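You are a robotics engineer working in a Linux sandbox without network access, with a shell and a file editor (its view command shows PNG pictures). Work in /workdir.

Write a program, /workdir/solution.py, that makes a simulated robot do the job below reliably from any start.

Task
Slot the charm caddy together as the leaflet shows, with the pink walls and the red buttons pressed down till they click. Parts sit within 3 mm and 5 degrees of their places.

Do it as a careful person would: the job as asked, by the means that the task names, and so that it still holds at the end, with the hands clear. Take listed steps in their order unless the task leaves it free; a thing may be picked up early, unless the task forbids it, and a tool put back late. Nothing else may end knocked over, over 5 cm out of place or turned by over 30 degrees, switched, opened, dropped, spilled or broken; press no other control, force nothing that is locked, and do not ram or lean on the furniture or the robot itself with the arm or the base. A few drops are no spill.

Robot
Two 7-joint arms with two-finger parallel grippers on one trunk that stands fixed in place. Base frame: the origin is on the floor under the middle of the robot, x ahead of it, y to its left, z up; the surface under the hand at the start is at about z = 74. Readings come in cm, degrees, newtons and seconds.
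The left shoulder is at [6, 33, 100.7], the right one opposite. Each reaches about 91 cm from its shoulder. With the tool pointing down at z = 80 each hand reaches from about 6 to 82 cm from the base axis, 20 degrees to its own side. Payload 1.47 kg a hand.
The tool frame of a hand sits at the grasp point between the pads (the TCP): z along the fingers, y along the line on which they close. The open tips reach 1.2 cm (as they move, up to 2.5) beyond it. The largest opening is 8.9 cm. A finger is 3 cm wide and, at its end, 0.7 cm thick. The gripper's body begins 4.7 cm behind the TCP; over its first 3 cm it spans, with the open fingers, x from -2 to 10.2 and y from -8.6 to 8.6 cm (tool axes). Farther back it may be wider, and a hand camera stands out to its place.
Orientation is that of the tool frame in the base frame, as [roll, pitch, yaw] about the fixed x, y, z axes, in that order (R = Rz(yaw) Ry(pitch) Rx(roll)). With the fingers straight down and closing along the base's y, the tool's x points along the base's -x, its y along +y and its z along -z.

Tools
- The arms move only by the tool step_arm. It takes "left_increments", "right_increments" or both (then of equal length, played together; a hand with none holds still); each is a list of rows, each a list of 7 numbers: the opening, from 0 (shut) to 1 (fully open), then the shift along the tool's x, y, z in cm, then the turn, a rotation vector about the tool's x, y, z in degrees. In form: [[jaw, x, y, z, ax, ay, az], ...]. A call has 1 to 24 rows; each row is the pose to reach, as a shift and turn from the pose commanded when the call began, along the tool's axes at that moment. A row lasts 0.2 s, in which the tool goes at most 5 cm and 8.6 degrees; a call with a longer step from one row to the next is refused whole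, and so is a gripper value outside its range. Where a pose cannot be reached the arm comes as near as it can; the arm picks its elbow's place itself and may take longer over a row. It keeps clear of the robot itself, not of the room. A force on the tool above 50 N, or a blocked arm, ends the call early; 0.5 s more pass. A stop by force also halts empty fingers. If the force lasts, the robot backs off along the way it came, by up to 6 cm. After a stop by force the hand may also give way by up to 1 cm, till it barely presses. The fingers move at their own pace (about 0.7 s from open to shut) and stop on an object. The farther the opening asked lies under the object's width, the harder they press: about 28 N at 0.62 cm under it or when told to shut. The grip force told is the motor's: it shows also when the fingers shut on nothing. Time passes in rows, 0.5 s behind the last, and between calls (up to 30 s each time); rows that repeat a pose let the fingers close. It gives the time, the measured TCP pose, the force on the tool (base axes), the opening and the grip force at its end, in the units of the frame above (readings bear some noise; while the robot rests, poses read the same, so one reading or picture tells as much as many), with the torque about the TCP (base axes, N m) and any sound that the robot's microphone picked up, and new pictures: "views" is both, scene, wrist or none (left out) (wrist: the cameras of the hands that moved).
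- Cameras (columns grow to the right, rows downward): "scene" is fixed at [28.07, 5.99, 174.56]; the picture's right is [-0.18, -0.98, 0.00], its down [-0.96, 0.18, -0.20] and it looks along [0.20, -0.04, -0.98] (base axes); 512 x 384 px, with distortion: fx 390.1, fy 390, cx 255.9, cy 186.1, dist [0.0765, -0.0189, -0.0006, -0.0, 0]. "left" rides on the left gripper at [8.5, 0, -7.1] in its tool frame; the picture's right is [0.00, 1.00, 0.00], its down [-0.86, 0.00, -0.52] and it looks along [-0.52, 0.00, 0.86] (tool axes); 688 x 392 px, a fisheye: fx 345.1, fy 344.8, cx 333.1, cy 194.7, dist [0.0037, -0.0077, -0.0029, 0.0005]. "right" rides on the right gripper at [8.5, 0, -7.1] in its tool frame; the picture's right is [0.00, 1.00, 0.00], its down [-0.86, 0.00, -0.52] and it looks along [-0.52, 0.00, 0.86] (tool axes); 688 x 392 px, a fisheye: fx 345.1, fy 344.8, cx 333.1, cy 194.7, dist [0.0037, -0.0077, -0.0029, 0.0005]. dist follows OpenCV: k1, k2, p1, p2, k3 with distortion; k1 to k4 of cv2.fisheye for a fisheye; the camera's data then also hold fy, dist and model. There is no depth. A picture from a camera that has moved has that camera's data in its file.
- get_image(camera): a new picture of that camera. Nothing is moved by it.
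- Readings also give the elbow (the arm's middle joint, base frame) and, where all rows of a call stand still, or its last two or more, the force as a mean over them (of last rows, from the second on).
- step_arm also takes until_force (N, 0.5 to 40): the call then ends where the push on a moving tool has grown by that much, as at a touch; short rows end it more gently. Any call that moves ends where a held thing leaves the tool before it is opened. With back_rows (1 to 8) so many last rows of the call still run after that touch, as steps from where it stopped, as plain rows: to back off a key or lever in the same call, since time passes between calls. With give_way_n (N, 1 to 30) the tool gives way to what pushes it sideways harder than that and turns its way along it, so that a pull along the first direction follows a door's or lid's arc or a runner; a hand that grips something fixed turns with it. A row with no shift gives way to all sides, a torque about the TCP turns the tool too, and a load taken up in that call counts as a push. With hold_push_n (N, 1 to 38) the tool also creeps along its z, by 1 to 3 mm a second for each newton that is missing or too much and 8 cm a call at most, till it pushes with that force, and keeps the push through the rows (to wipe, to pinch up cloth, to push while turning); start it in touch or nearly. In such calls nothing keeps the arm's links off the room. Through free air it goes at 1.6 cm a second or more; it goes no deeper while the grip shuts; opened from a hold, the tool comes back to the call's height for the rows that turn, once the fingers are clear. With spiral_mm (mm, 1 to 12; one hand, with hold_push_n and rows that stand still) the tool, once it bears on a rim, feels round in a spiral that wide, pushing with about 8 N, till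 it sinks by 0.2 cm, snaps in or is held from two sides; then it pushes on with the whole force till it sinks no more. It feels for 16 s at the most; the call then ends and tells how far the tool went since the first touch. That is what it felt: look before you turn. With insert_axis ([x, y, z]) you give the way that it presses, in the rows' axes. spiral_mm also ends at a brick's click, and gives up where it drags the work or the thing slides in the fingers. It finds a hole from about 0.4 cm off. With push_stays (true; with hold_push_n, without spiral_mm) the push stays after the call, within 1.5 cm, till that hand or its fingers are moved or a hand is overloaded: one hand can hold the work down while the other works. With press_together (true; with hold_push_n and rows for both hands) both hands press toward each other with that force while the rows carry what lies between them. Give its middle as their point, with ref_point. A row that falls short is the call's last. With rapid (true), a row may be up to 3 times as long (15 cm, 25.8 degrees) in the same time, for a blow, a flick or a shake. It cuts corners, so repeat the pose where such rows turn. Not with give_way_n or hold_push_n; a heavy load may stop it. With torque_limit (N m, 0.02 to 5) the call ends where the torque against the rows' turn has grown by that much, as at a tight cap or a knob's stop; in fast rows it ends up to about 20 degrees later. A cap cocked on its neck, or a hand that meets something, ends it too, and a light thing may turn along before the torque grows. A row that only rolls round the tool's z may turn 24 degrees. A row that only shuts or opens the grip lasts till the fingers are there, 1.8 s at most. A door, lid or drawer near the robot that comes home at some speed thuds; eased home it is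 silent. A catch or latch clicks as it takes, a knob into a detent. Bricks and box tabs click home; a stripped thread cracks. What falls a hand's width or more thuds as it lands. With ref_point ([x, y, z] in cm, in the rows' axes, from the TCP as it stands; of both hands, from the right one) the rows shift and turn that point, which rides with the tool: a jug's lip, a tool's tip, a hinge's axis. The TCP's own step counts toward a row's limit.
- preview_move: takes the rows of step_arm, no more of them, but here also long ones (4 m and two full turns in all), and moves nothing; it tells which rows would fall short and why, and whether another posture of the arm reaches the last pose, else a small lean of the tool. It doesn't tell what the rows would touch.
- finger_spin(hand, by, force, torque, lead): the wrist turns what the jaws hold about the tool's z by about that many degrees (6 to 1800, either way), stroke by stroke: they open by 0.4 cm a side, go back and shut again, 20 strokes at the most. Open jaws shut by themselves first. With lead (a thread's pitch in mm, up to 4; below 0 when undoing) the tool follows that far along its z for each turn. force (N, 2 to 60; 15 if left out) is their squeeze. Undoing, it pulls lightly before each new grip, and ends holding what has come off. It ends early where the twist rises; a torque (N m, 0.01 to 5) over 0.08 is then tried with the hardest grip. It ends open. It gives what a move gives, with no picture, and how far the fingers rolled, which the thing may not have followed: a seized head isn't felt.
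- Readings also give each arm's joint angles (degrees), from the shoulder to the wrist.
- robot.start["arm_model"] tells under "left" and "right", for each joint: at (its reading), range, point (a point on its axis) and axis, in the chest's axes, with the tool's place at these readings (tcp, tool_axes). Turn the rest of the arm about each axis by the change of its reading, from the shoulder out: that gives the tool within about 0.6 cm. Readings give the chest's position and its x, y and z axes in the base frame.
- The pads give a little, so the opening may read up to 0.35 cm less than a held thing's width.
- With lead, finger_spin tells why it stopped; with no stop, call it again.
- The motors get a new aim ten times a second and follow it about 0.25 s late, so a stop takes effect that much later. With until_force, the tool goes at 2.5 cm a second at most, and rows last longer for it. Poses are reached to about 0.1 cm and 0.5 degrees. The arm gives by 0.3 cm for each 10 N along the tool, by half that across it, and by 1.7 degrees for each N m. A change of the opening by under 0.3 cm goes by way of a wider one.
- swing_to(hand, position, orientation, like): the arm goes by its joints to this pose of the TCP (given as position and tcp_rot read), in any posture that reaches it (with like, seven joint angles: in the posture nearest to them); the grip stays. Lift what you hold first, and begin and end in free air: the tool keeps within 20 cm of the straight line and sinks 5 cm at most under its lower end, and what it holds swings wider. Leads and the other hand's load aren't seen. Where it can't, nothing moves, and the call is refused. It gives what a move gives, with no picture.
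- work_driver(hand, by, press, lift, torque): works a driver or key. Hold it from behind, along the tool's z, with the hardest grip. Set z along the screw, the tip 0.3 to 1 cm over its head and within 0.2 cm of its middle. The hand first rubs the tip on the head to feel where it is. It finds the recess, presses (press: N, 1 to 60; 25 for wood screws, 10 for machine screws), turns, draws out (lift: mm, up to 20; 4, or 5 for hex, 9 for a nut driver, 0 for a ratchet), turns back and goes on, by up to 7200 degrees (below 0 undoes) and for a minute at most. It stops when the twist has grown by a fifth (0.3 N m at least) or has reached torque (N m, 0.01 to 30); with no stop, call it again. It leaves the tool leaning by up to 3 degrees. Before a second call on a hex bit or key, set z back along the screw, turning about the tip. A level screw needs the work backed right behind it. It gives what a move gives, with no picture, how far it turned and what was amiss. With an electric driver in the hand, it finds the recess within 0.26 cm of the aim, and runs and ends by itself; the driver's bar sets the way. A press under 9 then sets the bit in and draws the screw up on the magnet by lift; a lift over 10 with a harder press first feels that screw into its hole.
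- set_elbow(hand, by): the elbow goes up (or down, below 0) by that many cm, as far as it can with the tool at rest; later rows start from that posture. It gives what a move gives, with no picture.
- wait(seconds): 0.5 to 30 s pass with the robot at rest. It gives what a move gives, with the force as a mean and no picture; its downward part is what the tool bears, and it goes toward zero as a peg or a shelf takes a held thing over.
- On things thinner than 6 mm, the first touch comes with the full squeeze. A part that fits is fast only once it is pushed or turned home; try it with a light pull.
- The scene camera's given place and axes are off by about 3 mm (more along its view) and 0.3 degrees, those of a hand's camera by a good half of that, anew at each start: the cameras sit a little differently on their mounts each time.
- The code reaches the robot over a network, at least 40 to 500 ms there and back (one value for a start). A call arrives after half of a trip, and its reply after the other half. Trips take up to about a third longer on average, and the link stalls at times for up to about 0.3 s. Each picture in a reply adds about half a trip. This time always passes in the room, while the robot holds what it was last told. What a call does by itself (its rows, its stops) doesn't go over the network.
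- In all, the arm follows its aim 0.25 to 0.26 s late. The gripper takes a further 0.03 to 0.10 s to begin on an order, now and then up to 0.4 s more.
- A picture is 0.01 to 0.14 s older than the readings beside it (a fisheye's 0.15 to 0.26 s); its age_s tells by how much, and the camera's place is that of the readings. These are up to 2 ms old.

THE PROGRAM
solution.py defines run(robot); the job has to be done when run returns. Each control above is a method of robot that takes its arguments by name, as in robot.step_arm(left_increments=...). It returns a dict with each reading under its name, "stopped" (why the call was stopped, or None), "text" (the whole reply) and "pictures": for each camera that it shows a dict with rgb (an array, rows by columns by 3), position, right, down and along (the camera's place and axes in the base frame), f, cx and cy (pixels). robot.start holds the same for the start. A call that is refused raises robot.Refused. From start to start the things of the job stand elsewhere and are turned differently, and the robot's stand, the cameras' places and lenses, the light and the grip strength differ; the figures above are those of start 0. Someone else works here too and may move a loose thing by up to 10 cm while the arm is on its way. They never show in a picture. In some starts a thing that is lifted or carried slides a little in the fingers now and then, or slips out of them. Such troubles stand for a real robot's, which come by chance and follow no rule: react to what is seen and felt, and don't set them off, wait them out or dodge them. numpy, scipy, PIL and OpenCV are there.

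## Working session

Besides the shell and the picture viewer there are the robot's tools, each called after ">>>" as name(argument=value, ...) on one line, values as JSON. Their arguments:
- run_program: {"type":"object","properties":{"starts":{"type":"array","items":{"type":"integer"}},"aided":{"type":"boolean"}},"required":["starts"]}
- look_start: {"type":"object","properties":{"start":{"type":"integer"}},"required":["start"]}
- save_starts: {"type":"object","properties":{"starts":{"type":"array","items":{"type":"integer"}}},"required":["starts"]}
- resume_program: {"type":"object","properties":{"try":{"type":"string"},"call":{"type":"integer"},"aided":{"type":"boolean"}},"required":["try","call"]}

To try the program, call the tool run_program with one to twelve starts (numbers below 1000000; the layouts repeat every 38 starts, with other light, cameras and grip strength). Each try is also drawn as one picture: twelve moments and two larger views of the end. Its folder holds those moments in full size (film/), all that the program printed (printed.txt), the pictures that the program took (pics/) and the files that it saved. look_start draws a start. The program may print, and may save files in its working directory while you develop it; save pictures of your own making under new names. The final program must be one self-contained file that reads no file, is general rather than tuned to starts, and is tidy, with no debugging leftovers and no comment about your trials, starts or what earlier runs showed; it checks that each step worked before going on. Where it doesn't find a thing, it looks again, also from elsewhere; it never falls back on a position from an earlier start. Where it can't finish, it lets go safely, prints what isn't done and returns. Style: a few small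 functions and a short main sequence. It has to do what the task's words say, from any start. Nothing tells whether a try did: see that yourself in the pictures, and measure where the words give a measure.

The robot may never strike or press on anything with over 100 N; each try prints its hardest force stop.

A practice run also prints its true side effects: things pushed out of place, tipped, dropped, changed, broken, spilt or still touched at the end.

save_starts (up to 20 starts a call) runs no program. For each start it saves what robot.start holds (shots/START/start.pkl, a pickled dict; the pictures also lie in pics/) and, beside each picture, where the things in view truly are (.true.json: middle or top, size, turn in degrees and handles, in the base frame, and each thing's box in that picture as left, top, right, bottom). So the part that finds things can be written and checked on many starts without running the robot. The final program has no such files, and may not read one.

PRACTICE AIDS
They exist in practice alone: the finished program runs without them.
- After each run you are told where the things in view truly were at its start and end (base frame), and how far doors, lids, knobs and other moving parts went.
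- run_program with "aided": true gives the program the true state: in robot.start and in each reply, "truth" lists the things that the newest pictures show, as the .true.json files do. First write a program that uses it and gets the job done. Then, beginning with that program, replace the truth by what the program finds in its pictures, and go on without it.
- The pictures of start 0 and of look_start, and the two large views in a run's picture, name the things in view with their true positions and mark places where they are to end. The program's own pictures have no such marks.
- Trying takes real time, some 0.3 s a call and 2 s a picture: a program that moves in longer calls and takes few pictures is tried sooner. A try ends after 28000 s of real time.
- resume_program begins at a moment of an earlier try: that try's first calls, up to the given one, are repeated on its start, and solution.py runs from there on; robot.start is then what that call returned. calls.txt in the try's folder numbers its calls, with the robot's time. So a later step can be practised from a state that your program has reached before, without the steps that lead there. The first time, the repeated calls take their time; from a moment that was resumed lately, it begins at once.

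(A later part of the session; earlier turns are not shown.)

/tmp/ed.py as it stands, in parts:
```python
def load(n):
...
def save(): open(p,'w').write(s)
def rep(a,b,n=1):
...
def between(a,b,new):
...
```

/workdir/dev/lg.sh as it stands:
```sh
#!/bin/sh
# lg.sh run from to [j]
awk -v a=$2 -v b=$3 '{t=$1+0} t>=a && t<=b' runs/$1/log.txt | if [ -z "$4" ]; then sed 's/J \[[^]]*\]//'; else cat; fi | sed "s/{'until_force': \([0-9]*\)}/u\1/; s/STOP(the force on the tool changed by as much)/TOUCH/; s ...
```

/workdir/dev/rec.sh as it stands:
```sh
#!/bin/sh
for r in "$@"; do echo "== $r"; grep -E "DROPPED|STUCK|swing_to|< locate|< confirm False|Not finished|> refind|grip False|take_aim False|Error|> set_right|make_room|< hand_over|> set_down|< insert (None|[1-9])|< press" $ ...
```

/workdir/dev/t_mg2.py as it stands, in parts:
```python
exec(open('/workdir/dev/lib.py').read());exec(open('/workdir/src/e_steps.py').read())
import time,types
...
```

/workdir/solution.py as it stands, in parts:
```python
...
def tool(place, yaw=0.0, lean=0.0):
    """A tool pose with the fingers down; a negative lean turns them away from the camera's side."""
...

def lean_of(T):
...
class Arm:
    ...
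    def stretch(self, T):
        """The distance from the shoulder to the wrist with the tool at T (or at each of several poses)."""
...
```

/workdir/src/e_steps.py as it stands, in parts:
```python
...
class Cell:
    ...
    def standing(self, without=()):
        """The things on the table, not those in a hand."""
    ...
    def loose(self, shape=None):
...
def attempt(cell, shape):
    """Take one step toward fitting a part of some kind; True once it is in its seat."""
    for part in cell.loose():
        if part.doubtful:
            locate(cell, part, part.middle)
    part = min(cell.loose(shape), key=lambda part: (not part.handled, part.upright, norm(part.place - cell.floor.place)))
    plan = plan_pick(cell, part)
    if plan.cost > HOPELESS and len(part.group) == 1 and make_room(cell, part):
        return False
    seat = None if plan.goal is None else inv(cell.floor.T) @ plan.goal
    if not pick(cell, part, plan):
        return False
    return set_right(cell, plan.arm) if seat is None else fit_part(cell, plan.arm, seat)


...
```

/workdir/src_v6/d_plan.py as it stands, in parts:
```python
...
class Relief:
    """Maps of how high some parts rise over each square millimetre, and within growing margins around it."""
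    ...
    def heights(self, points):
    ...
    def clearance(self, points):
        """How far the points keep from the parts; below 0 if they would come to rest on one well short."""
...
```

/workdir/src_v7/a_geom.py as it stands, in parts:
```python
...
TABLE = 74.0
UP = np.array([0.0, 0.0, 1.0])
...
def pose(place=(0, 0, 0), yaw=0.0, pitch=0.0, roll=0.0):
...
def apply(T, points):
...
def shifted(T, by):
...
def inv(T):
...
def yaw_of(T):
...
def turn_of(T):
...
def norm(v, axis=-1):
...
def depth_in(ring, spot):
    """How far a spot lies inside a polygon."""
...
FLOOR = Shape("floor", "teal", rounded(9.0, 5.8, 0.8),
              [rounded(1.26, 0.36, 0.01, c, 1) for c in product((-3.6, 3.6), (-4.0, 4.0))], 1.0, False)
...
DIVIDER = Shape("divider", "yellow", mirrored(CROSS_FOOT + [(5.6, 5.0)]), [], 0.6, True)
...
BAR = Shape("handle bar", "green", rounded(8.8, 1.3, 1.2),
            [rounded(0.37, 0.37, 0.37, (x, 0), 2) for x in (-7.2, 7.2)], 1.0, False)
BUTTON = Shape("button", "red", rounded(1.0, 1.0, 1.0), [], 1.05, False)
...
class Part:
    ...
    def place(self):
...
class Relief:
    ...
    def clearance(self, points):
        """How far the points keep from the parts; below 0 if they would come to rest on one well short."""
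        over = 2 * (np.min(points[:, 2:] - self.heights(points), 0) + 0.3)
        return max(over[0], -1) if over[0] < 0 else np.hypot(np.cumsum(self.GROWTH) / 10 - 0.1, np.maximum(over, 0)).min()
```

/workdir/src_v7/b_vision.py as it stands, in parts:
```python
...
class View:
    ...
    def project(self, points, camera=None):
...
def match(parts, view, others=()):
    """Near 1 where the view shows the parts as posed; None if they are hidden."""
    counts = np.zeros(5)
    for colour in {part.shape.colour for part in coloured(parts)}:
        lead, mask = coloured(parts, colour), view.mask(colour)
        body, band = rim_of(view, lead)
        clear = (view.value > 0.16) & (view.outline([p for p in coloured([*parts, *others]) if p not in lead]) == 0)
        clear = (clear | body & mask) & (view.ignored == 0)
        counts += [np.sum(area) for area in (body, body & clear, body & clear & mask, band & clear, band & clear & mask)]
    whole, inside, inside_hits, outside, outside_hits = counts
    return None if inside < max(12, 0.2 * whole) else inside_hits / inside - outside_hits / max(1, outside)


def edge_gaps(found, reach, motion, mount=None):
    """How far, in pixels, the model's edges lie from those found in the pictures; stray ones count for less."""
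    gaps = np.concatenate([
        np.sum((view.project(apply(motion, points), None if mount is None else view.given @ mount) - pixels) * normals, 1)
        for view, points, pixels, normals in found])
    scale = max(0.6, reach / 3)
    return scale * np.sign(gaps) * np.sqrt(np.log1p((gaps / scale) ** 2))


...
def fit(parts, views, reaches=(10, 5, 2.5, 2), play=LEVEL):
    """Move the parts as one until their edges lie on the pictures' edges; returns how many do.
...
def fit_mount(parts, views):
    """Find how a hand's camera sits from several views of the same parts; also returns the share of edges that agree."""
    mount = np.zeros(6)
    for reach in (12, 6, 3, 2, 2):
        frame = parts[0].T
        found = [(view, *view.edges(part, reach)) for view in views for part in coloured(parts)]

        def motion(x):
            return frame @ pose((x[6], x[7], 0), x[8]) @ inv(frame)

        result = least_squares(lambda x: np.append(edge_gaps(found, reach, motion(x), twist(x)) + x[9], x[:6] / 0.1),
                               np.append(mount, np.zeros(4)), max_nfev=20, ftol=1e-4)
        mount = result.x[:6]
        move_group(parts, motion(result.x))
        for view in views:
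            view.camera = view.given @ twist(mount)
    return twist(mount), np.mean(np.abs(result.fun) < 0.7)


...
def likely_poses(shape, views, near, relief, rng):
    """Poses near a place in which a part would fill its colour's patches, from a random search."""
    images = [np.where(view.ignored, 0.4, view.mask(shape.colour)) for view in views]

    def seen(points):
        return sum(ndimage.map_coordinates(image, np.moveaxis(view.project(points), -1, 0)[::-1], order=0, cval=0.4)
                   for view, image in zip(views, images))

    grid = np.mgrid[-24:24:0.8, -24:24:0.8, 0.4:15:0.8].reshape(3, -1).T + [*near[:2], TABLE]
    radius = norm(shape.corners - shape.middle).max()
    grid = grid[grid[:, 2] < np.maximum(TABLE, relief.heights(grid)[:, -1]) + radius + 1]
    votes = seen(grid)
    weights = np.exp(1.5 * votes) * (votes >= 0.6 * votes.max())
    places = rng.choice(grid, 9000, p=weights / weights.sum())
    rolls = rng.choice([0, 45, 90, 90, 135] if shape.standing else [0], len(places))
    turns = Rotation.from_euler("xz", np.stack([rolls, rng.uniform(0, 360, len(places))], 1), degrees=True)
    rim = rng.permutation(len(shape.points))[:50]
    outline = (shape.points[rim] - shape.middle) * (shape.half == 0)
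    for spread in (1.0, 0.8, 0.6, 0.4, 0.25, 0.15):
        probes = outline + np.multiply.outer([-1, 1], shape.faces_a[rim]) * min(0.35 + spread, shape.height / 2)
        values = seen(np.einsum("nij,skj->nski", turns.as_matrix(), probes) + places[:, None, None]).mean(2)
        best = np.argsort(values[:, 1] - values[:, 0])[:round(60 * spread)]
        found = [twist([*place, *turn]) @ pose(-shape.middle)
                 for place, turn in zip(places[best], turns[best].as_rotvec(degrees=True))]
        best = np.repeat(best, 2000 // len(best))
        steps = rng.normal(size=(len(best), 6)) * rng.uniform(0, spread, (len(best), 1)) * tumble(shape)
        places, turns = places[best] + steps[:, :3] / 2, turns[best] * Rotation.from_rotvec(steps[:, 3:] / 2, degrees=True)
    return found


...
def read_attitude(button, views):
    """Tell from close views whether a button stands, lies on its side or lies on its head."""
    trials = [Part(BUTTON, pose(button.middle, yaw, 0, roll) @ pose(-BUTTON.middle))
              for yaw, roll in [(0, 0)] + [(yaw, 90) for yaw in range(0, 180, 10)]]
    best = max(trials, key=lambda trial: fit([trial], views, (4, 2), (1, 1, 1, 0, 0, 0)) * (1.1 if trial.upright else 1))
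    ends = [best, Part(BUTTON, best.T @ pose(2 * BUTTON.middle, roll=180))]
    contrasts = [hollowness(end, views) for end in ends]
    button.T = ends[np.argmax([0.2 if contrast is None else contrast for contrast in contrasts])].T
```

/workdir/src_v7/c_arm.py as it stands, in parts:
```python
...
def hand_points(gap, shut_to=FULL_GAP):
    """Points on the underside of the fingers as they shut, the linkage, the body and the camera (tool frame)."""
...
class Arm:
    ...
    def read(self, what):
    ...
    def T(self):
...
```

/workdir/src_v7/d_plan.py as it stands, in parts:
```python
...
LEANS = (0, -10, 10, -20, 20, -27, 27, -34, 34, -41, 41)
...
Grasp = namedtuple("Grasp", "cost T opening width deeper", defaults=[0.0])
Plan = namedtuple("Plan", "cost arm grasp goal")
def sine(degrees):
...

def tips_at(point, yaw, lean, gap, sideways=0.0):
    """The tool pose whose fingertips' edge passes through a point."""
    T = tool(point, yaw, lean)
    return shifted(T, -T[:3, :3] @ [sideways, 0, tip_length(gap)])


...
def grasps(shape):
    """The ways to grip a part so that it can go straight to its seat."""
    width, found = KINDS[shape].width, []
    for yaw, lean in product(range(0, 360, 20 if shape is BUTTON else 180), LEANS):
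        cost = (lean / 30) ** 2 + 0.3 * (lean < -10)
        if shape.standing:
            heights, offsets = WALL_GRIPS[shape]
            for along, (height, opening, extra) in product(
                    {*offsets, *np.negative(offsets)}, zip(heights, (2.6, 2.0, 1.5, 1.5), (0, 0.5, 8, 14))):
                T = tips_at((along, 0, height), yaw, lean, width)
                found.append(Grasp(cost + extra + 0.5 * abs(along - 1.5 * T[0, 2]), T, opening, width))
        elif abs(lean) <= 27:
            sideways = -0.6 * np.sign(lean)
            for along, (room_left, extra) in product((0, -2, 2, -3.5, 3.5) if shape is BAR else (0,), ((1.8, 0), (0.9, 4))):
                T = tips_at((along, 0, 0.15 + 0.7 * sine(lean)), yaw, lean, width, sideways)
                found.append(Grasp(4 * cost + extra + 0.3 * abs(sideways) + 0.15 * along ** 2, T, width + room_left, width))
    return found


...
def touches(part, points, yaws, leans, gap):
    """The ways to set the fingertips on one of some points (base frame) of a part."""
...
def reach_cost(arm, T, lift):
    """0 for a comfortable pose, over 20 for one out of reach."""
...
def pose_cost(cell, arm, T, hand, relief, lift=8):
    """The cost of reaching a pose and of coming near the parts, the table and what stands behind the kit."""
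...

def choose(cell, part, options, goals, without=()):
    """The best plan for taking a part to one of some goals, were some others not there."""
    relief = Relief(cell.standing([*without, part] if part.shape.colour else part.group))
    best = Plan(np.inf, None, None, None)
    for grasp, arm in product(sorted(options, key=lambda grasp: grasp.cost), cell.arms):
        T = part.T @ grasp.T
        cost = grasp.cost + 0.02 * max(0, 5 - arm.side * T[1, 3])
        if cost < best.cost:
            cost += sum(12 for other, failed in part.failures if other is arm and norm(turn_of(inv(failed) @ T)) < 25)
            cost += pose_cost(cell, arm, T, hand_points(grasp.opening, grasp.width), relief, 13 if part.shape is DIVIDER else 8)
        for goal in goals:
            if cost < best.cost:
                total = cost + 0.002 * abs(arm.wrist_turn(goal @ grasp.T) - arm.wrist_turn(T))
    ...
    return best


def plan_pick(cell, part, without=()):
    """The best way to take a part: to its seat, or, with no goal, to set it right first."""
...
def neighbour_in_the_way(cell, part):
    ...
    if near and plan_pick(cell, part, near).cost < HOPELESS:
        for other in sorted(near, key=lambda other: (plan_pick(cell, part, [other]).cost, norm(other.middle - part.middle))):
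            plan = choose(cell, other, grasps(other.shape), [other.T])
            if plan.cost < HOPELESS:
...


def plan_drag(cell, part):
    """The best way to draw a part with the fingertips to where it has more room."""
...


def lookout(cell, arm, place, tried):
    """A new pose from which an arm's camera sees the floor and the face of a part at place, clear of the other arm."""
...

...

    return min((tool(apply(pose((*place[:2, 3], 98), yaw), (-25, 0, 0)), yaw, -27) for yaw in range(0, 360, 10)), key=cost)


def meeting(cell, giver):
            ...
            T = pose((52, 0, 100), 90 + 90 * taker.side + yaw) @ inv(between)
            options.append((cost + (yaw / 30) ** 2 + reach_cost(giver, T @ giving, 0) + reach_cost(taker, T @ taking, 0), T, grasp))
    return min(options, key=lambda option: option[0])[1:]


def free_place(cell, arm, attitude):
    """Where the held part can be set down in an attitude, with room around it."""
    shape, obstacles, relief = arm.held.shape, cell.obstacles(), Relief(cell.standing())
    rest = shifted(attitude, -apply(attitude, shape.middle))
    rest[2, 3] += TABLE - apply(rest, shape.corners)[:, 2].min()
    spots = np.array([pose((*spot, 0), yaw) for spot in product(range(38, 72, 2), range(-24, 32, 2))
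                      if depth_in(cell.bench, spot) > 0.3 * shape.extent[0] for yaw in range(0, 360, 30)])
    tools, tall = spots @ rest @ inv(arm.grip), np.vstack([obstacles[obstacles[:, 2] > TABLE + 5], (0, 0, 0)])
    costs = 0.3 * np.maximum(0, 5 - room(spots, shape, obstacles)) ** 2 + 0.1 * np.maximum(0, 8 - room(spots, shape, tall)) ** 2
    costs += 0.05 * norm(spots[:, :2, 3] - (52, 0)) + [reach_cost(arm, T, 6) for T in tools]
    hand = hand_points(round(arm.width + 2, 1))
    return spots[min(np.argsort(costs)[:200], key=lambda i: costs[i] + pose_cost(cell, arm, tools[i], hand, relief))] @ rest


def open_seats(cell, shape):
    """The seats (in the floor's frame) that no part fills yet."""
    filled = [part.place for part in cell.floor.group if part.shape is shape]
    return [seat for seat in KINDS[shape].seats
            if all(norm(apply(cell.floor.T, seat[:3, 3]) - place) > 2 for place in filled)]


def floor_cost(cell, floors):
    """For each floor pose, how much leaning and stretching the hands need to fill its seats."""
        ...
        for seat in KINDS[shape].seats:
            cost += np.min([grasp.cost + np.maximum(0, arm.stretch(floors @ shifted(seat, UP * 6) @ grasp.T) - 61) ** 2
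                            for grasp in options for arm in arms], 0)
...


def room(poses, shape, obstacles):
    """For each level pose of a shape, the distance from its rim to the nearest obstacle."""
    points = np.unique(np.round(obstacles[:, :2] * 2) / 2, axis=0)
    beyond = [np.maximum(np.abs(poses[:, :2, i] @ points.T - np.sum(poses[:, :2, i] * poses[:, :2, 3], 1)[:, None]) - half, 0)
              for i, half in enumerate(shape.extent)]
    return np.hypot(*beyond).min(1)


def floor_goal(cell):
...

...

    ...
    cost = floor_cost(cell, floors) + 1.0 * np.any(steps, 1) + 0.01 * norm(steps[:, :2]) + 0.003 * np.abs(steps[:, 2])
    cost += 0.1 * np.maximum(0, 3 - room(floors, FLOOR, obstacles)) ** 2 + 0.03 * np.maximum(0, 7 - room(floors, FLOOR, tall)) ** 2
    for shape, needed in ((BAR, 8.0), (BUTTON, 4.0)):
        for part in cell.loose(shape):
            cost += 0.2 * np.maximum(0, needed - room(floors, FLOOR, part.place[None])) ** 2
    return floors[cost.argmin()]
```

```bash
cd /workdir && python3 - <<'E'
exec(open('/tmp/ed.py').read())
load('d_plan.py')
rep('''def choose(cell, part''','''def repeat_cost(part, arm, T):
    """The cost of trying again what has failed: the same place, the same way of holding the hand, or both."""
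    cost = 0
    for other, failed in part.failures:
        there, alike = norm((failed - T)[:3, 3]) < 2.5, other is arm and norm(turn_of(inv(failed) @ T)) < 25
        cost += 12 if there and alike else 4 * (there or alike)
    return cost


def choose(cell, part''')
rep('''            cost += sum(12 for other, failed in part.failures if other is arm and norm(turn_of(inv(failed) @ T)) < 25)
            cost += pose_cost(cell, arm, T, hand_points(grasp.opening, grasp.width), relief, 13 if part.shape is DIVIDER else 8)
''','''            cost += repeat_cost(part, arm, T)
            cost += pose_cost(cell, arm, T, hand_points(grasp.opening, grasp.width), relief, lift)
''')
rep('''    best = Plan(np.inf, None, None, None)
''','''    best, lift = Plan(np.inf, None, None, None), 13 if part.shape is DIVIDER else 8
''')
between('def plan_drag','def lookout','''def drag_ways(cell, part):
    """The shifts that take a part to where it has more room, the best first; it may push a button along."""
    relief, firm = Relief(cell.standing([part])), Relief(cell.standing([part, *cell.loose(BUTTON)]))
    body = apply(part.T, part.shape.points)
    core, ways = body + 0.25 * (part.middle - body) + UP * 0.2, []
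    for heading in range(0, 360, 10):
        pushed = 0
        for way in np.outer(range(1, 15), pose(yaw=heading)[:3, 0]):
            if firm.clearance(core + way) < 0:
                break
            pushed += pushed > 0 or relief.clearance(core + way) < 0
            end = part.middle + way
            if norm(way) > 2.5 and depth_in(cell.bench, end) > min(2, depth_in(cell.bench, part.middle)):
                cramped = np.mean(relief.heights(body + way) > TABLE)
                ways.append((10 * cramped + pushed + 0.1 * norm(end[:2] - (54, 0)) + 0.05 * norm(way), tuple(way)))
    return [way for _, way in sorted(ways)]


def plan_drag(cell, part):
    """The best way to draw a part out with the fingertips."""
    spots = part.middle + np.outer((0, -0.3, 0.3, -0.6, 0.6), part.shape.extent[0] * part.T[:3, 0])
    spots[:, 2] = Relief([part]).heights(spots)[:, 2]
    options = touches(part, spots, range(0, 360, 45), LEANS, 0.0)
    return choose(cell, part, options, [shifted(part.T, way) for way in drag_ways(cell, part)[:3]])


''')
save()
E
python3 dev/t_rec.py runs/024_start3 runs/024_start13 runs/024_start14 runs/024_start32 runs/024_start15 2>&1 | cut -c1-200; dev/rec.sh runs/024_start13 runs/024_start14 runs/024_start15 runs/024_start32 | cut -c1-100
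```

```text
024_start3 long wall [61.1 30.7 78.4] tilt 60 left cost 12 lean -0 open 6.6 in [-8.3  0.8  3.8] right 0s
024_start3 long wall [60.5 30.5 77.2] tilt 89 left cost 8 lean 0 open 7.0 in [-6.6  2.   3.4] right 0s
024_start3 long wall [45.8  9.9 77. ] tilt 0 left cost 0 lean -0 open 2.6 in [0.  0.  5.4] [19.4 -7.7  0.1] 0s
024_start3 long wall [60.5 30.5 77.3] tilt 90 left cost 8 lean 0 open 7.0 in [-6.6  2.1  3.4] right 0s
024_start3 long wall [44.  -2.3 77. ] tilt 0 right cost 0 lean -0 open 2.6 in [0.  0.  5.4] [21.1  4.5  0.1] 0s
024_start3 divider [42.2  4.1 76.5] tilt 0 left cost 0 lean 0 open 2.6 in [0.  0.  6.1] [19.2 -2.3  1. ] 0s
024_start3 end wall [49.4  1.3 74.3] tilt 90 left cost 90 lean 0 open 2.6 in [ 0.   2.3 12.2] right 0s
     neighbour None drag right cost 1 lean -10 open 0.0 in [-3.8  3.   6.1] [-0.5  3.   0. ] 1s
024_start13 long wall [58.9 27.2 79.8] tilt 1 left cost 0 lean 0 open 2.6 in [0.  0.  5.4] [  4.  -20.2  -2.7] 0s
024_start13 divider [61.6 -5.6 75. ] tilt 106 right cost 90 lean -0 open 7.0 in [3.2 1.3 2.1] right 0s
     neighbour None drag right cost 1 lean -10 open 0.0 in [0.3 3.1 1.9] [-11.8  -2.1   0. ] 1s
024_start13 divider [47.6  6.  76.5] tilt 1 left cost 0 lean -0 open 2.6 in [0.  0.  6.1] [11.6  0.7  1. ] 0s
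024_start13 end wall [ 64.3 -10.3  81.3] tilt 0 right cost 0 lean 10 open 2.6 in [-0.4  0.  10. ] [-5.  24.2 -0.2] 0s
024_start13 handle bar [41.1  2.2 74.5] tilt 0 left cost 0 lean -0 open 4.4 in [0.  0.  2.6] [17.9  4.3 11.4] 0s
024_start13 button [41.1 -2.1 74.5] tilt 0 left cost 0 lean 0 open 3.9 in [0.  0.  2.6] [17.9 15.9 12.4] 0s
024_start14 long wall [ 49.9 -10.1  77. ] tilt 0 right cost 0 lean -0 open 2.6 in [0.  0.  5.4] [16.5  9.2  0.1] 0s
024_start14 divider [ 62.2 -20.7  79.4] tilt 0 right cost 82 lean 0 open 2.6 in [0.  0.  6.1] [ 0.  20.3 -1.9] 0s
     neighbour ('end wall', array([ 62.8, -19.7,  75.2]), 'right cost 0 lean 0 open 2.6 in [ 0.  0. 10.] [0. 0. 0.]') drag right cost 12 lean 41 open 0.0 in [3.4 1.6 7.7] [-11.8  -2.1   0. ] 1s
024_start14 end wall [ 51.3 -15.7  80.1] tilt 0 right cost 0 lean 10 open 2.6 in [ 0.4  0.  10. ] [12.1 22.4  1. ] 0s
024_start14 divider [43.8 -3.9 76.5] tilt 0 right cost 0 lean 0 open 2.6 in [0.  0.  6.1] [18.5  3.5  1. ] 0s
024_start14 handle bar [45.2  4.  74.5] tilt 0 left cost 0 lean -0 open 4.4 in [0.  0.  2.6] [17.2 -4.6 11.4] 0s
024_start14 button [48.5  0.3 74.5] tilt 0 left cost 0 lean 0 open 3.9 in [0.  0.  2.6] [15.   6.3 12.4] 0s
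024_start32 long wall [58.3 25.4 77.4] tilt 47 left cost 19 lean 34 open 6.1 in [9.6 0.6 3.9] right 0s
024_start32 long wall [64.  0. 77.] tilt 0 left cost 0 lean 0 open 2.6 in [0.  0.  5.4] [-7.7  0.3  0.1] 0s
024_start32 long wall [59.2 24.8 78. ] tilt 0 left cost 0 lean -0 open 2.6 in [0.  0.  5.4] [ -2.8 -24.5  -0.9] 0s
024_start32 divider [ 52.8 -19.2  79.5] tilt 0 right cost 2 lean 20 open 2.6 in [1.6 0.  5.9] [-0.2 19.7 -2. ] 0s
024_start32 end wall [ 53.6 -19.6  79.1] tilt 69 right cost 90 lean 0 open 2.6 in [ 0.   2.1 13. ] right 0s
     neighbour ('end wall', array([ 53.4, -24.7,  75.2]), 'right cost 0 lean 0 open 2.6 in [ 0.  0. 10.] [0. 0. 0.]') drag right cost 0 lean 0 open 0.0 in [0.  2.8 7.1] [13.2  4.8  0. ] 1s
024_start32 end wall [66.1  0.1 80.1] tilt 0 right cost 0 lean 0 open 2.6 in [ 0.  0. 10.] [-12.3   7.6   1. ] 0s
024_start32 end wall [42.   9.9 80.1] tilt 0 left cost 0 lean -0 open 2.6 in [ 0.  0. 10.] [11.8 -2.2  1. ] 0s
024_start32 handle bar [45.  18.3 74.5] tilt 0 left cost 0 lean -0 open 4.4 in [0.  0.  2.6] [  7.6 -18.4  11.4] 0s
024_start32 button [ 62.8 -20.6  74.5] tilt 0 right cost 0 lean 0 open 3.9 in [0.  0.  2.6] [-8.9 27.8 12.4] 0s
024_start15 long wall [59.9 31.6 78. ] tilt 0 left cost 0 lean -0 open 2.6 in [0.  0.  5.4] [  7.1 -21.5  -0.9] 0s
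024_start15 divider [52.   0.  76.5] tilt 0 left cost 0 lean 0 open 2.6 in [0.  0.  6.1] [10.6  9.4  1. ] 0s
024_start15 end wall [50.  -0.  80.1] tilt 0 left cost 0 lean 0 open 2.6 in [ 0.  0. 10.] [15.4  3.2  0.9] 0s
024_start15 handle bar [48.5 32.  74.5] tilt 0 left cost 0 lean 0 open 4.4 in [0.  0.  2.6] [ 14.1 -22.3  11.4] 0s
024_start15 button [47.8  2.4 74.5] tilt 0 left cost 0 lean 0 open 3.9 in [0.  0.  2.6] [17.8  0.8 12.4] 0s
== runs/024_start13
 98.8 DROPPED [60.39 20.5 90.57] None None
 132.3 < locate [58.94 27.18 79.77] up [-0.02 -0. 1. ] E[long wall [ 0.08 -0.04 -0.13] -0.7 tilt0]
 290.8 DROPPED [59.57 -1.53 96.9 ] None None
 328.7 < locate [61.61 -5.63 74.98] up [-0.1 0.96 -0.27] E[divider [-0.01 0.06 -0.05] 0.4 tilt104]
 328.7 > make_room divider
 362.2 < make_room True
 394.5 < locate [61.65 -5.58 74.37] up [-0.12 0.99 -0.02] E[divider [-0.04 0.07 -0.09] 5.2 tilt90]
 394.5 > make_room divider
 429.8 < make_room True
 464.4 < locate [49.77 -7.75 74.38] up [-0.12 0.99 -0.03] E[divider [-0.06 0.08 -0.06] -1.0 tilt90]
 499.8 > set_right right
 520.9 < hand_over True
 520.9 > set_down left 
 577.4 < locate [47.65 6.02 76.52] up [ 0.01 -0. 1. ] E[divider [-0.02 -0.05 0.02] 0.1 tilt0]
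 663.8 DROPPED [ 64.13 -10.16 100.69] None None
 702.2 < locate [ 64.26 -10.31 81.27] up [0.01 0. 1. ] E[end wall [ 0.06 -0.02 -0.03] 0.4 tilt0]
 839.8 DROPPED [40.93 2.23 87.05] None None
 874.4 < locate [41.13 2.24 74.53] up [ 0. -0. 1.] E[handle bar [0.05 0.05 0.02] -0.0 tilt0]
 959.6 DROPPED [66.66 10.87 92.76] None None
 995.7 < locate [75.31 10.09 74.99] up [-0.98 -0.17 -0. ] E[button [ 0.07 0.01 -0.12] 0.0 tilt90]
 995.7 > make_room button
1027.3 < make_room True
1061.4 < locate [73.84 9.43 74.84] up [ 0. -0. -1.] E[button [-0.06 -0.03 -0.14] 0.0 tilt180]
1095.8 > set_right left
1095.8 > set_down left 
1161.7 < locate [43.99 -0.41 75.01] up [0.87 0.5 0. ] E[button [-0.04 0.01 -0.15] 0.0 tilt90]
1161.7 > make_room button
1187.7 < make_room True
1229.3 < locate [45.38 0.58 74.83] up [ 0. -0. -1.] E[button [-0.02 -0.08 -0.13] 0.0 tilt180]
1261.6 > set_right left
1261.6 > set_down left 
1268.3 DROPPED [44.34 0.22 88.45] 
1311.1 < locate [41.14 -2.1 74.53] up [0. 0. 1.] E[button [ 0.04 -0.1 -0.17] 0.0 tilt0]
== runs/024_start14
 92.1 DROPPED [67.55 7.64 90.63] None None
 127.5 < locate [72.48 11.77 75.03] up [ 0.93 -0.35 -0.11] E[long wall [-0.01 0.14 0.07] 22.1 tilt95
 161.0 > set_right left
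 183.1 < hand_over True
 183.1 > set_down right 
 242.6 < locate [49.92 -9.89 76.95] up [ 0. -0. 1.] E[long wall [0.01 0.08 0.05] -0.2 tilt0]
 276.4 DROPPED [66.27 -1. 86.23] 
 310.9 < locate [67.58 -1.61 75.2 ] up [ 0.95 -0.32 -0.02] E[long wall [-0.02 -0.1 -0.01] 15.9 tilt9
 344.4 > set_right right
 368.4 < hand_over True
 368.4 > set_down left 
 430.8 < locate [ 49.86 -10.14 76.95] up [-0. -0. 1.] E[long wall [0.06 0.04 0.05] 0.2 tilt0]
 577.9 DROPPED [ 60.93 -13.94 96.76] None None
 613.9 < locate [ 62.21 -20.68 79.38] up [-0. 0. 1.] E[divider [ 0.08 -0.03 -0.12] 0.5 tilt0]
 613.9 > make_room divider
 632.2 > refind right 
 632.2 < take_aim FalseERR[end wall [-0.36 -0.36 -0.05] -3.2 tilt4]
 632.2 < make_room True
 667.7 < locate [ 62.23 -20.74 79.39] up [-0. 0.02 1. ] E[divider [ 0.07 0.03 -0.11] 0.2 tilt0]
 667.7 > make_room divider
 687.6 > refind right 
 714.5 < take_aim FalseERR[end wall [ 0.1 -0.26 -0.05] -1.1 tilt4]
 714.5 < make_room True
 751.7 < locate [ 62.22 -20.74 79.36] up [-0. 0.03 1. ] E[divider [-0.09 -0.03 -0.14] 0.4 tilt0]
 751.7 > make_room divider
 781.2 < take_aim FalseERR[end wall [-0.47 -0.44 -0.05] 4.4 tilt4]
 781.2 < make_room True
 822.1 < locate [ 62.23 -20.7 79.35] up [0. 0.01 1. ] E[divider [-0.07 0.01 -0.15] 0.4 tilt0]
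 822.1 > make_room divider
 861.0 > set_down left 
 869.2 DROPPED [ 53.73 -9.18 100.88] None None
 916.1 < locate [ 51.31 -15.71 80.07] up [ 0. -0. 1.] E[end wall [ 0.06 -0.06 -0.03] 0.3 tilt0]
 944.8 grip False
 979.4 < locate [ 62.57 -23.51 77.3 ] up [ 0.12 -0.99 0.01] E[divider [-0.13 0. -0.01] 25.1 tilt90]
1009.9 > set_right right
1034.5 < hand_over True
1034.5 > set_down left 
1096.7 < locate [43.79 -3.93 76.52] up [-0. -0. 1.] E[divider [-0.06 0.11 0.02] -0.1 tilt0]
1308.0 DROPPED [45.11 3.98 91.28] None None
1343.1 < locate [45.21 4.02 74.5 ] up [-0. -0. 1.] E[handle bar [-0.02 -0.02 0. ] 0.4 tilt0]
1422.8 DROPPED [47.77 -6.12 92.16] None None
1463.8 < locate [43.18 -8.76 74.99] up [ 0.87 -0.5 0. ] E[button [ 0.01 -0.01 -0.26] 0.0 tilt90]
1496.6 > set_right right
1496.6 > set_down right 
1559.4 < locate [48.55 0.27 74.55] up [0. 0. 1.] E[button [ 0.05 -0.03 -0.15] 0.0 tilt0]
== runs/024_start15
 100.2 DROPPED [60.01 30.69 91.01] None None
 137.0 < locate [59.88 31.59 78. ] up [ 0. -0. 1.] E[long wall [-0. 0.02 -0.1 ] 0.4 tilt0]
 274.5 DROPPED [62.12 4.92 96.52] None None
 318.4 < locate [72.14 -1.78 74.96] up [ 0.11 -0.99 0.03] E[divider [-0.07 0.05 -0.03] -8.0 tilt88]
 318.4 > make_room divider
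 362.4 < make_room True
 403.0 < locate [69.9 -0.45 74.95] up [ 0.24 -0.95 -0.19] E[divider [-0.09 0.13 -0.1 ] -2.0 tilt98]
 443.2 > set_right left
 468.5 < hand_over True
 468.5 > set_down right 
 541.5 < locate [52.01 0.03 76.51] up [0.01 0.01 1. ] E[divider [-0.07 0.02 0.01] -0.2 tilt0]
 629.2 DROPPED [ 65.77 0.67 100.67] None None
 685.0 < locate [67.38 -4.76 77.02] up [ 0.38 -0.88 0.28] E[end wall [ 0.02 0.07 -0.12] -1.5 tilt73]
 720.1 > set_right right
 747.4 < hand_over True
 747.4 > set_down left 
 818.3 < locate [49.99 -0.04 80.11] up [ 0. -0.01 1. ] E[end wall [-0.06 -0.01 0.01] 0.2 tilt0]
 977.5 DROPPED [50.69 28.27 91.88] None None
1011.7 < locate [48.5 31.95 74.52] up [ 0. -0. 1.] E[handle bar [ 0.05 -0.02 0.02] -0.6 tilt0]
1084.2 < take_aim FalseERR[button [-0.35 -5. -0.17] 0.0 tilt0]
1089.3 > refind left 
1118.3 < take_aim FalseERR[button [ 0.02 0.06 -0.17] 0.0 tilt0]
1148.5 DROPPED [54.84 2.18 93.15] None None
1185.1 < locate [47.78 2.39 74.53] up [0. 0. 1.] E[button [-0.02 -0.01 -0.17] 0.0 tilt0]
== runs/024_start32
 87.2 DROPPED [54.6 24.25 91.01] None None
 122.3 < locate [58.26 25.38 77.43] up [0.71 0.17 0.68] E[long wall [-0.04 -0.66 0.03] -0.1 tilt30]
 155.5 grip False
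 189.8 < locate [57.85 25.3 77.82] up [0.48 0.12 0.87] E[long wall [-0.01 -0.08 -0.05] -0.4 tilt30]
 189.8 > make_room long wall
 232.0 > set_down left 
 251.7 < make_room True
 283.0 < locate [58.78 25.55 77.51] up [0.82 0.2 0.54] E[long wall [-0.04 -0.06 -0.07] -0.5 tilt58]
 330.5 < locate [64.03 0.04 76.96] up [-0. 0. 1.] E[long wall [-0.06 -0.03 0.06] -0.1 tilt0]
 364.6 grip False
 398.0 < locate [59.15 24.8 77.97] up [0. 0. 1.] E[long wall [-0.08 0.07 -0.13] -0.1 tilt0]
 573.0 DROPPED [ 54.58 -17.34 96.67] None None
 608.8 < locate [ 52.75 -19.19 79.46] up [0. 0. 1.] E[divider [-0.05 0.19 -0.04] -0.3 tilt0]
 693.4 DROPPED [ 53.03 -14.22 94.97] None None
 727.5 < locate [ 51.98 -17.58 78.31] up [-0.73 0.64 -0.23] E[end wall [-0.93 -0.15 2.11] -2.8 tilt7
 727.5 > make_room end wall
 764.6 < make_room True
 794.6 < locate [ 53.61 -19.62 79.05] up [-0.04 -0.93 0.36] E[end wall [ 0.01 -0.18 0.06] 1.1 tilt70
 794.6 > make_room end wall
 815.0 < take_aim FalseERR[end wall [ 1.7 -0.39 -0.05] 0.3 tilt5]
 815.0 < make_room True
 850.2 < locate [ 53.63 -19.64 79.06] up [-0.04 -0.93 0.36] E[end wall [ 0.04 -0.18 0.08] -0.2 tilt7
 850.2 > make_room end wall
 886.9 > set_down left 
 907.4 < make_room True
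 939.6 < locate [66.06 0.12 80.08] up [-0. 0.01 1. ] E[end wall [-0.08 0.04 -0.02] 0.1 tilt0]
 988.0 < locate [ 53.39 -20.95 77.17] up [-0. -1. 0.] E[end wall [ 0.09 -0.13 0.15] 62.1 tilt90]
1012.0 > set_right right
1037.1 < hand_over True
1037.1 > set_down left 
1097.4 < locate [41.99 9.93 80.07] up [-0. 0. 1.] E[end wall [-0.06 -0.02 -0.03] -0.3 tilt0]
1253.1 DROPPED [47.14 12.38 93.1 ] None None
1287.5 < locate [45.02 18.35 74.54] up [-0. 0. 1.] E[handle bar [ 0.05 -0.01 0.04] -0.2 tilt0]
1368.2 DROPPED [ 61.2 -15.39 92.32] None None
1399.4 < locate [ 62.8 -20.63 74.53] up [0. 0. 1.] E[button [ 0.1 -0.13 -0.17] 0.0 tilt0]
```

```bash
cd /workdir && dev/lg.sh 024_start13 990 1312 | grep -E "choose|free_place|locate \[|DROPPED|lower" | cut -c1-220
```

```text
 995.7 < locate [75.31 10.09 74.99] up [-0.98 -0.17 -0. ] above 0 ERR[button [ 0.07 0.01 -0.12] 0.0 tilt90]
 995.7 choose button left cost 169.5 lean 61 open 3.9 at [72.9 9.77 75.57] y-170.0 in part [ 0.1 -0.58 2.95] goal [59.23 14.41 89.35] y-110.5
 995.7 choose button right cost 84.8 lean -40 open 4.0 at [74.19 9.89 76.93] y10.0 in part [-0. -1.94 1.66] goal [74.19 9.89 76.93] y10.0
 995.7 choose button left cost 0.4 lean 10 open 0.0 at [75.09 10.46 78.66] y120.0 in part [ 0.41 -3.68 0.67] goal [68.19 4.68 78.66] y120.0
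1061.4 < locate [73.84 9.43 74.84] up [ 0. -0. -1.] above 0 ERR[button [-0.06 -0.03 -0.14] 0.0 tilt180]
1061.4 choose button left cost 1127.4 lean 27 open 3.9 at [73.29 9.63 72.41] y160.0 in part [-0.56 -0.2 2.95] goal [59.22 13.28 89.35] y109.6
1061.4 choose button left cost 1.2 lean -40 open 4.0 at [73.27 10.41 77.03] y-60.0 in part [-0.57 -0.98 -1.66] goal [73.27 10.41 77.03] y-60.0
1095.8 free_place [43.55 -0.26 75.04] y33.8 tool [42.08 -1.11 76.25] y-150.0 room 8.1
1117.4 lower 0.57
1161.7 < locate [43.99 -0.41 75.01] up [0.87 0.5 0. ] above 0 ERR[button [-0.04 0.01 -0.15] 0.0 tilt90]
1161.7 choose button left cost 160.9 lean 61 open 3.9 at [46.04 0.89 75.59] y30.0 in part [0.1 0.58 2.95] goal [58.59 13.44 89.35] y19.5
1161.7 choose button left cost 82.1 lean -40 open 4.0 at [44.98 0.16 76.94] y-150.0 in part [0. 1.94 1.66] goal [44.98 0.16 76.94] y-150.0
1161.7 choose button right cost 0.1 lean 0 open 0.0 at [43.99 -0.41 78.49] y-18.4 in part [0. 3.49 0.52] goal [48.92 0.46 78.49] y-18.4
1229.3 < locate [45.38 0.58 74.83] up [ 0. -0. -1.] above 0 ERR[button [-0.02 -0.08 -0.13] 0.0 tilt180]
1229.3 choose button left cost 727.5 lean -27 open 3.9 at [45.08 1.09 72.4 ] y-60.0 in part [-0.3 -0.51 2.95] goal [59.07 13.22 89.35] y-90.6
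1229.3 choose button left cost 0.1 lean -40 open 4.0 at [44.31 0.19 77.02] y20.0 in part [-1.07 0.39 -1.66] goal [44.31 0.19 77.02] y20.0
1261.6 free_place [43.55 -0.26 75.03] y29.3 tool [42.11 -1.09 76.35] y-150.0 room 8.1
1268.3 DROPPED [44.34 0.22 88.45] stopped in row 8 (left hand): the held thing left the tool; the commanded pose is now the measured one None
1311.1 < locate [41.14 -2.1 74.53] up [0. 0. 1.] above 0 ERR[button [ 0.04 -0.1 -0.17] 0.0 tilt0]
1311.1 choose button left cost 0.5 lean 0 open 3.9 at [41.14 -2.1 76.63] y60.0 in part [0. 0. 2.63] goal [59.07 13.81 89.03] y89.4
```

```bash
cd /workdir && python3 - <<'E'
exec(open('/tmp/ed.py').read())
load('d_plan.py')
between('def free_place','def open_seats','''def free_place(cell, arm, attitude):
    """Where the held part can be set down in an attitude, with room around it and for gripping it again."""
    shape, obstacles, relief = arm.held.shape, cell.obstacles(), Relief(cell.standing())
    rest = shifted(attitude, -apply(attitude, shape.middle))
    rest[2, 3] += TABLE - apply(rest, shape.corners)[:, 2].min()
    spots = np.array([pose((*spot, 0), yaw) for spot in product(range(38, 72, 2), range(-24, 32, 2))
                      if depth_in(cell.bench, spot) > 0.3 * shape.extent[0] for yaw in range(0, 360, 30)])
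    tools, tall = spots @ rest @ inv(arm.grip), np.vstack([obstacles[obstacles[:, 2] > TABLE + 5], (0, 0, 0)])
    costs = 0.05 * norm(spots[:, :2, 3] - (52, 0)) + [reach_cost(arm, T, 6) for T in tools]
    costs += 0.3 * lack(room(spots, shape, obstacles), 5) + 0.1 * lack(room(spots, shape, tall), 8)
    hand = hand_points(round(arm.width + 2, 1))

    def cost(i):
        poses = [tools[i]]
        if attitude[2, 2] < 0.75:
            poses.append(tool(tools[i][:3, 3] + UP, yaw_of(tools[i]), lean_of(arm.T)))
        return costs[i] + sum(pose_cost(cell, arm, T, hand, relief) for T in poses)

    return spots[min(np.argsort(costs)[:300], key=cost)] @ rest


''')
rep('''def tips_at(''','''def lack(value, wanted):
    """The square of what a value falls short by."""
    return np.maximum(0, wanted - value) ** 2


def tips_at(''')
rep('''            for along, (room_left, extra) in product((0, -2, 2, -3.5, 3.5) if shape is BAR else (0,), ((1.8, 0), (0.9, 4))):
                T = tips_at((along, 0, 0.15 + 0.7 * sine(lean)), yaw, lean, width, sideways)
                found.append(Grasp(4 * cost + extra + 0.3 * abs(sideways) + 0.15 * along ** 2, T, width + room_left, width))
''','''            offsets = (0, -2, 2, -3.5, 3.5) if shape is BAR else (0,)
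            for along, (play, extra) in product(offsets, ((1.8, 0), (0.9, 4))):
                T = tips_at((along, 0, 0.15 + 0.7 * sine(lean)), yaw, lean, width, sideways)
                found.append(Grasp(4 * cost + extra + 0.3 * abs(sideways) + 0.15 * along ** 2, T, width + play, width))
''')
rep('room_left','play',0)
rep('''        for other in sorted(near, key=lambda other: (plan_pick(cell, part, [other]).cost, norm(other.middle - part.middle))):
''','''        near.sort(key=lambda other: (plan_pick(cell, part, [other]).cost, norm(other.middle - part.middle)))
        for other in near:
''')
rep('''    return min((tool(apply(pose((*place[:2, 3], 98), yaw), (-25, 0, 0)), yaw, -27) for yaw in range(0, 360, 10)), key=cost)
''','''    ring = [tool(apply(pose((*place[:2, 3], 98), yaw), (-25, 0, 0)), yaw, -27) for yaw in range(0, 360, 10)]
    return min(ring, key=cost)
''')
rep('''            options.append((cost + (yaw / 30) ** 2 + reach_cost(giver, T @ giving, 0) + reach_cost(taker, T @ taking, 0), T, grasp))
''','''            reaching = reach_cost(giver, T @ giving, 0) + reach_cost(taker, T @ taking, 0)
            options.append((cost + (yaw / 30) ** 2 + reaching, T, grasp))
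''')
rep('''    beyond = [np.maximum(np.abs(poses[:, :2, i] @ points.T - np.sum(poses[:, :2, i] * poses[:, :2, 3], 1)[:, None]) - half, 0)
              for i, half in enumerate(shape.extent)]
    return np.hypot(*beyond).min(1)
''','''    local = [poses[:, :2, i] @ points.T - np.sum(poses[:, :2, i] * poses[:, :2, 3], 1)[:, None] for i in (0, 1)]
    return np.hypot(*[np.maximum(np.abs(along) - half, 0) for along, half in zip(local, shape.extent)]).min(1)
''')
rep('''    cost += 0.1 * np.maximum(0, 3 - room(floors, FLOOR, obstacles)) ** 2 + 0.03 * np.maximum(0, 7 - room(floors, FLOOR, tall)) ** 2
''','''    cost += 0.1 * lack(room(floors, FLOOR, obstacles), 3) + 0.03 * lack(room(floors, FLOOR, tall), 7)
''')
rep('''0.2 * np.maximum(0, needed - room(floors, FLOOR, part.place[None])) ** 2''','''0.2 * lack(room(floors, FLOOR, part.place[None]), needed)''')
rep('''grasp.cost + np.maximum(0, arm.stretch(floors @ shifted(seat, UP * 6) @ grasp.T) - 61) ** 2''','''grasp.cost + lack(61, arm.stretch(floors @ shifted(seat, UP * 6) @ grasp.T))''')
save()
load('a_geom.py')
rep('''        return max(over[0], -1) if over[0] < 0 else np.hypot(np.cumsum(self.GROWTH) / 10 - 0.1, np.maximum(over, 0)).min()
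''','''        if over[0] < 0:
            return max(over[0], -1)
        return np.hypot(np.cumsum(self.GROWTH) / 10 - 0.1, np.maximum(over, 0)).min()
''')
save()
load('b_vision.py')
rep('''        counts += [np.sum(area) for area in (body, body & clear, body & clear & mask, band & clear, band & clear & mask)]
''','''        hits = clear & mask
        counts += [np.sum(area) for area in (body, body & clear, body & hits, band & clear, band & hits)]
''')
rep('''    gaps = np.concatenate([
        np.sum((view.project(apply(motion, points), None if mount is None else view.given @ mount) - pixels) * normals, 1)
        for view, points, pixels, normals in found])
    scale = max(0.6, reach / 3)
''','''    gaps = []
    for view, points, pixels, normals in found:
        camera = view.camera if mount is None else view.given @ mount
        gaps.append(np.sum((view.project(apply(motion, points), camera) - pixels) * normals, 1))
    gaps, scale = np.concatenate(gaps), max(0.6, reach / 3)
''')
rep('''"""Find how a hand's camera sits from several views of the same parts; also returns the share of edges that agree."""''','''"""Find how a hand's camera sits from several views of some parts; also returns the share of edges that agree."""''')
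rep('''        places, turns = places[best] + steps[:, :3] / 2, turns[best] * Rotation.from_rotvec(steps[:, 3:] / 2, degrees=True)
''','''        places = places[best] + steps[:, :3] / 2
        turns = turns[best] * Rotation.from_rotvec(steps[:, 3:] / 2, degrees=True)
''')
rep('''    best = max(trials, key=lambda trial: fit([trial], views, (4, 2), (1, 1, 1, 0, 0, 0)) * (1.1 if trial.upright else 1))
''','''    best = max(trials, key=lambda trial: fit([trial], views, (4, 2), (1, 1, 1, 0, 0, 0)) * (1 + 0.1 * trial.upright))
''')
save()
load('e_steps.py')
rep('''    part = min(cell.loose(shape), key=lambda part: (not part.handled, part.upright, norm(part.place - cell.floor.place)))
''','''    part = min(cell.loose(shape), key=lambda p: (not p.handled, p.upright, norm(p.place - cell.floor.place)))
''')
save()
E
awk 'length>120 {print FILENAME": "FNR": "length}' src/*.py; ./build.sh final; python3 -m pyflakes solution.py 2>&1 | head; python3 dev/t_plan.py 0 3 22 2>&1 | cut -c1-250
python3 - <<'E'
import re
s=open('/workdir/solution.py').read()
for n in set(re.findall(r'def (\w+)',s))|set(re.findall(r'^([A-Z_]+) =',s,re.M)):
    if len(re.findall(r'\b'+n+r'\b',s))<2: print('unused',n)
E
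```

```text
python3.13: No module named pyflakes
s0 (64,3,169)->(64,3,169) [1.1 1.1] |ll 0 l0 a0.0 o2.6 |ll 0 l0 a0.0 o2.6 |dl 8 l34 a-0.7 o2.0 |er 1 l20 a0.0 o2.6 |er 0 l0 a0.0 o2.6 |hl 0 l0 a0.0 o4.4 |bl 1 l10 a0.5 o3.9 |bl 0 l0 a0.0 o3.9 2s
s3 (61,2,96)->(61,2,96) [0.2 0.2] |ll 0 l0 a0.0 o2.6 |ll 0 l0 a0.0 o2.6 |dl 8 l27 a-0.7 o2.0 |er 0 l0 a0.0 o2.6 |er 0 l0 a0.0 o2.6 |hl 0 l0 a0.0 o4.4 |br 1 l0 a0.0 o3.9 |bl 1 l0 a0.0 o3.9 2s
s22 (73,9,-36)->(62,12,-51) [5.8 0.5] |ll 1 l10 a-0.0 o2.6 |ll 135 l27 a-3.5 o2.6 |dr 7 l27 a-0.7 o2.0 |er 0 l10 a0.0 o2.6 |er 0 l10 a0.0 o2.6 |hl 0 l0 a0.0 o4.4 |bl 1 l0 a0.0 o3.9 |br 1 l10 a-0.5 o3.9 2s
unused run
```

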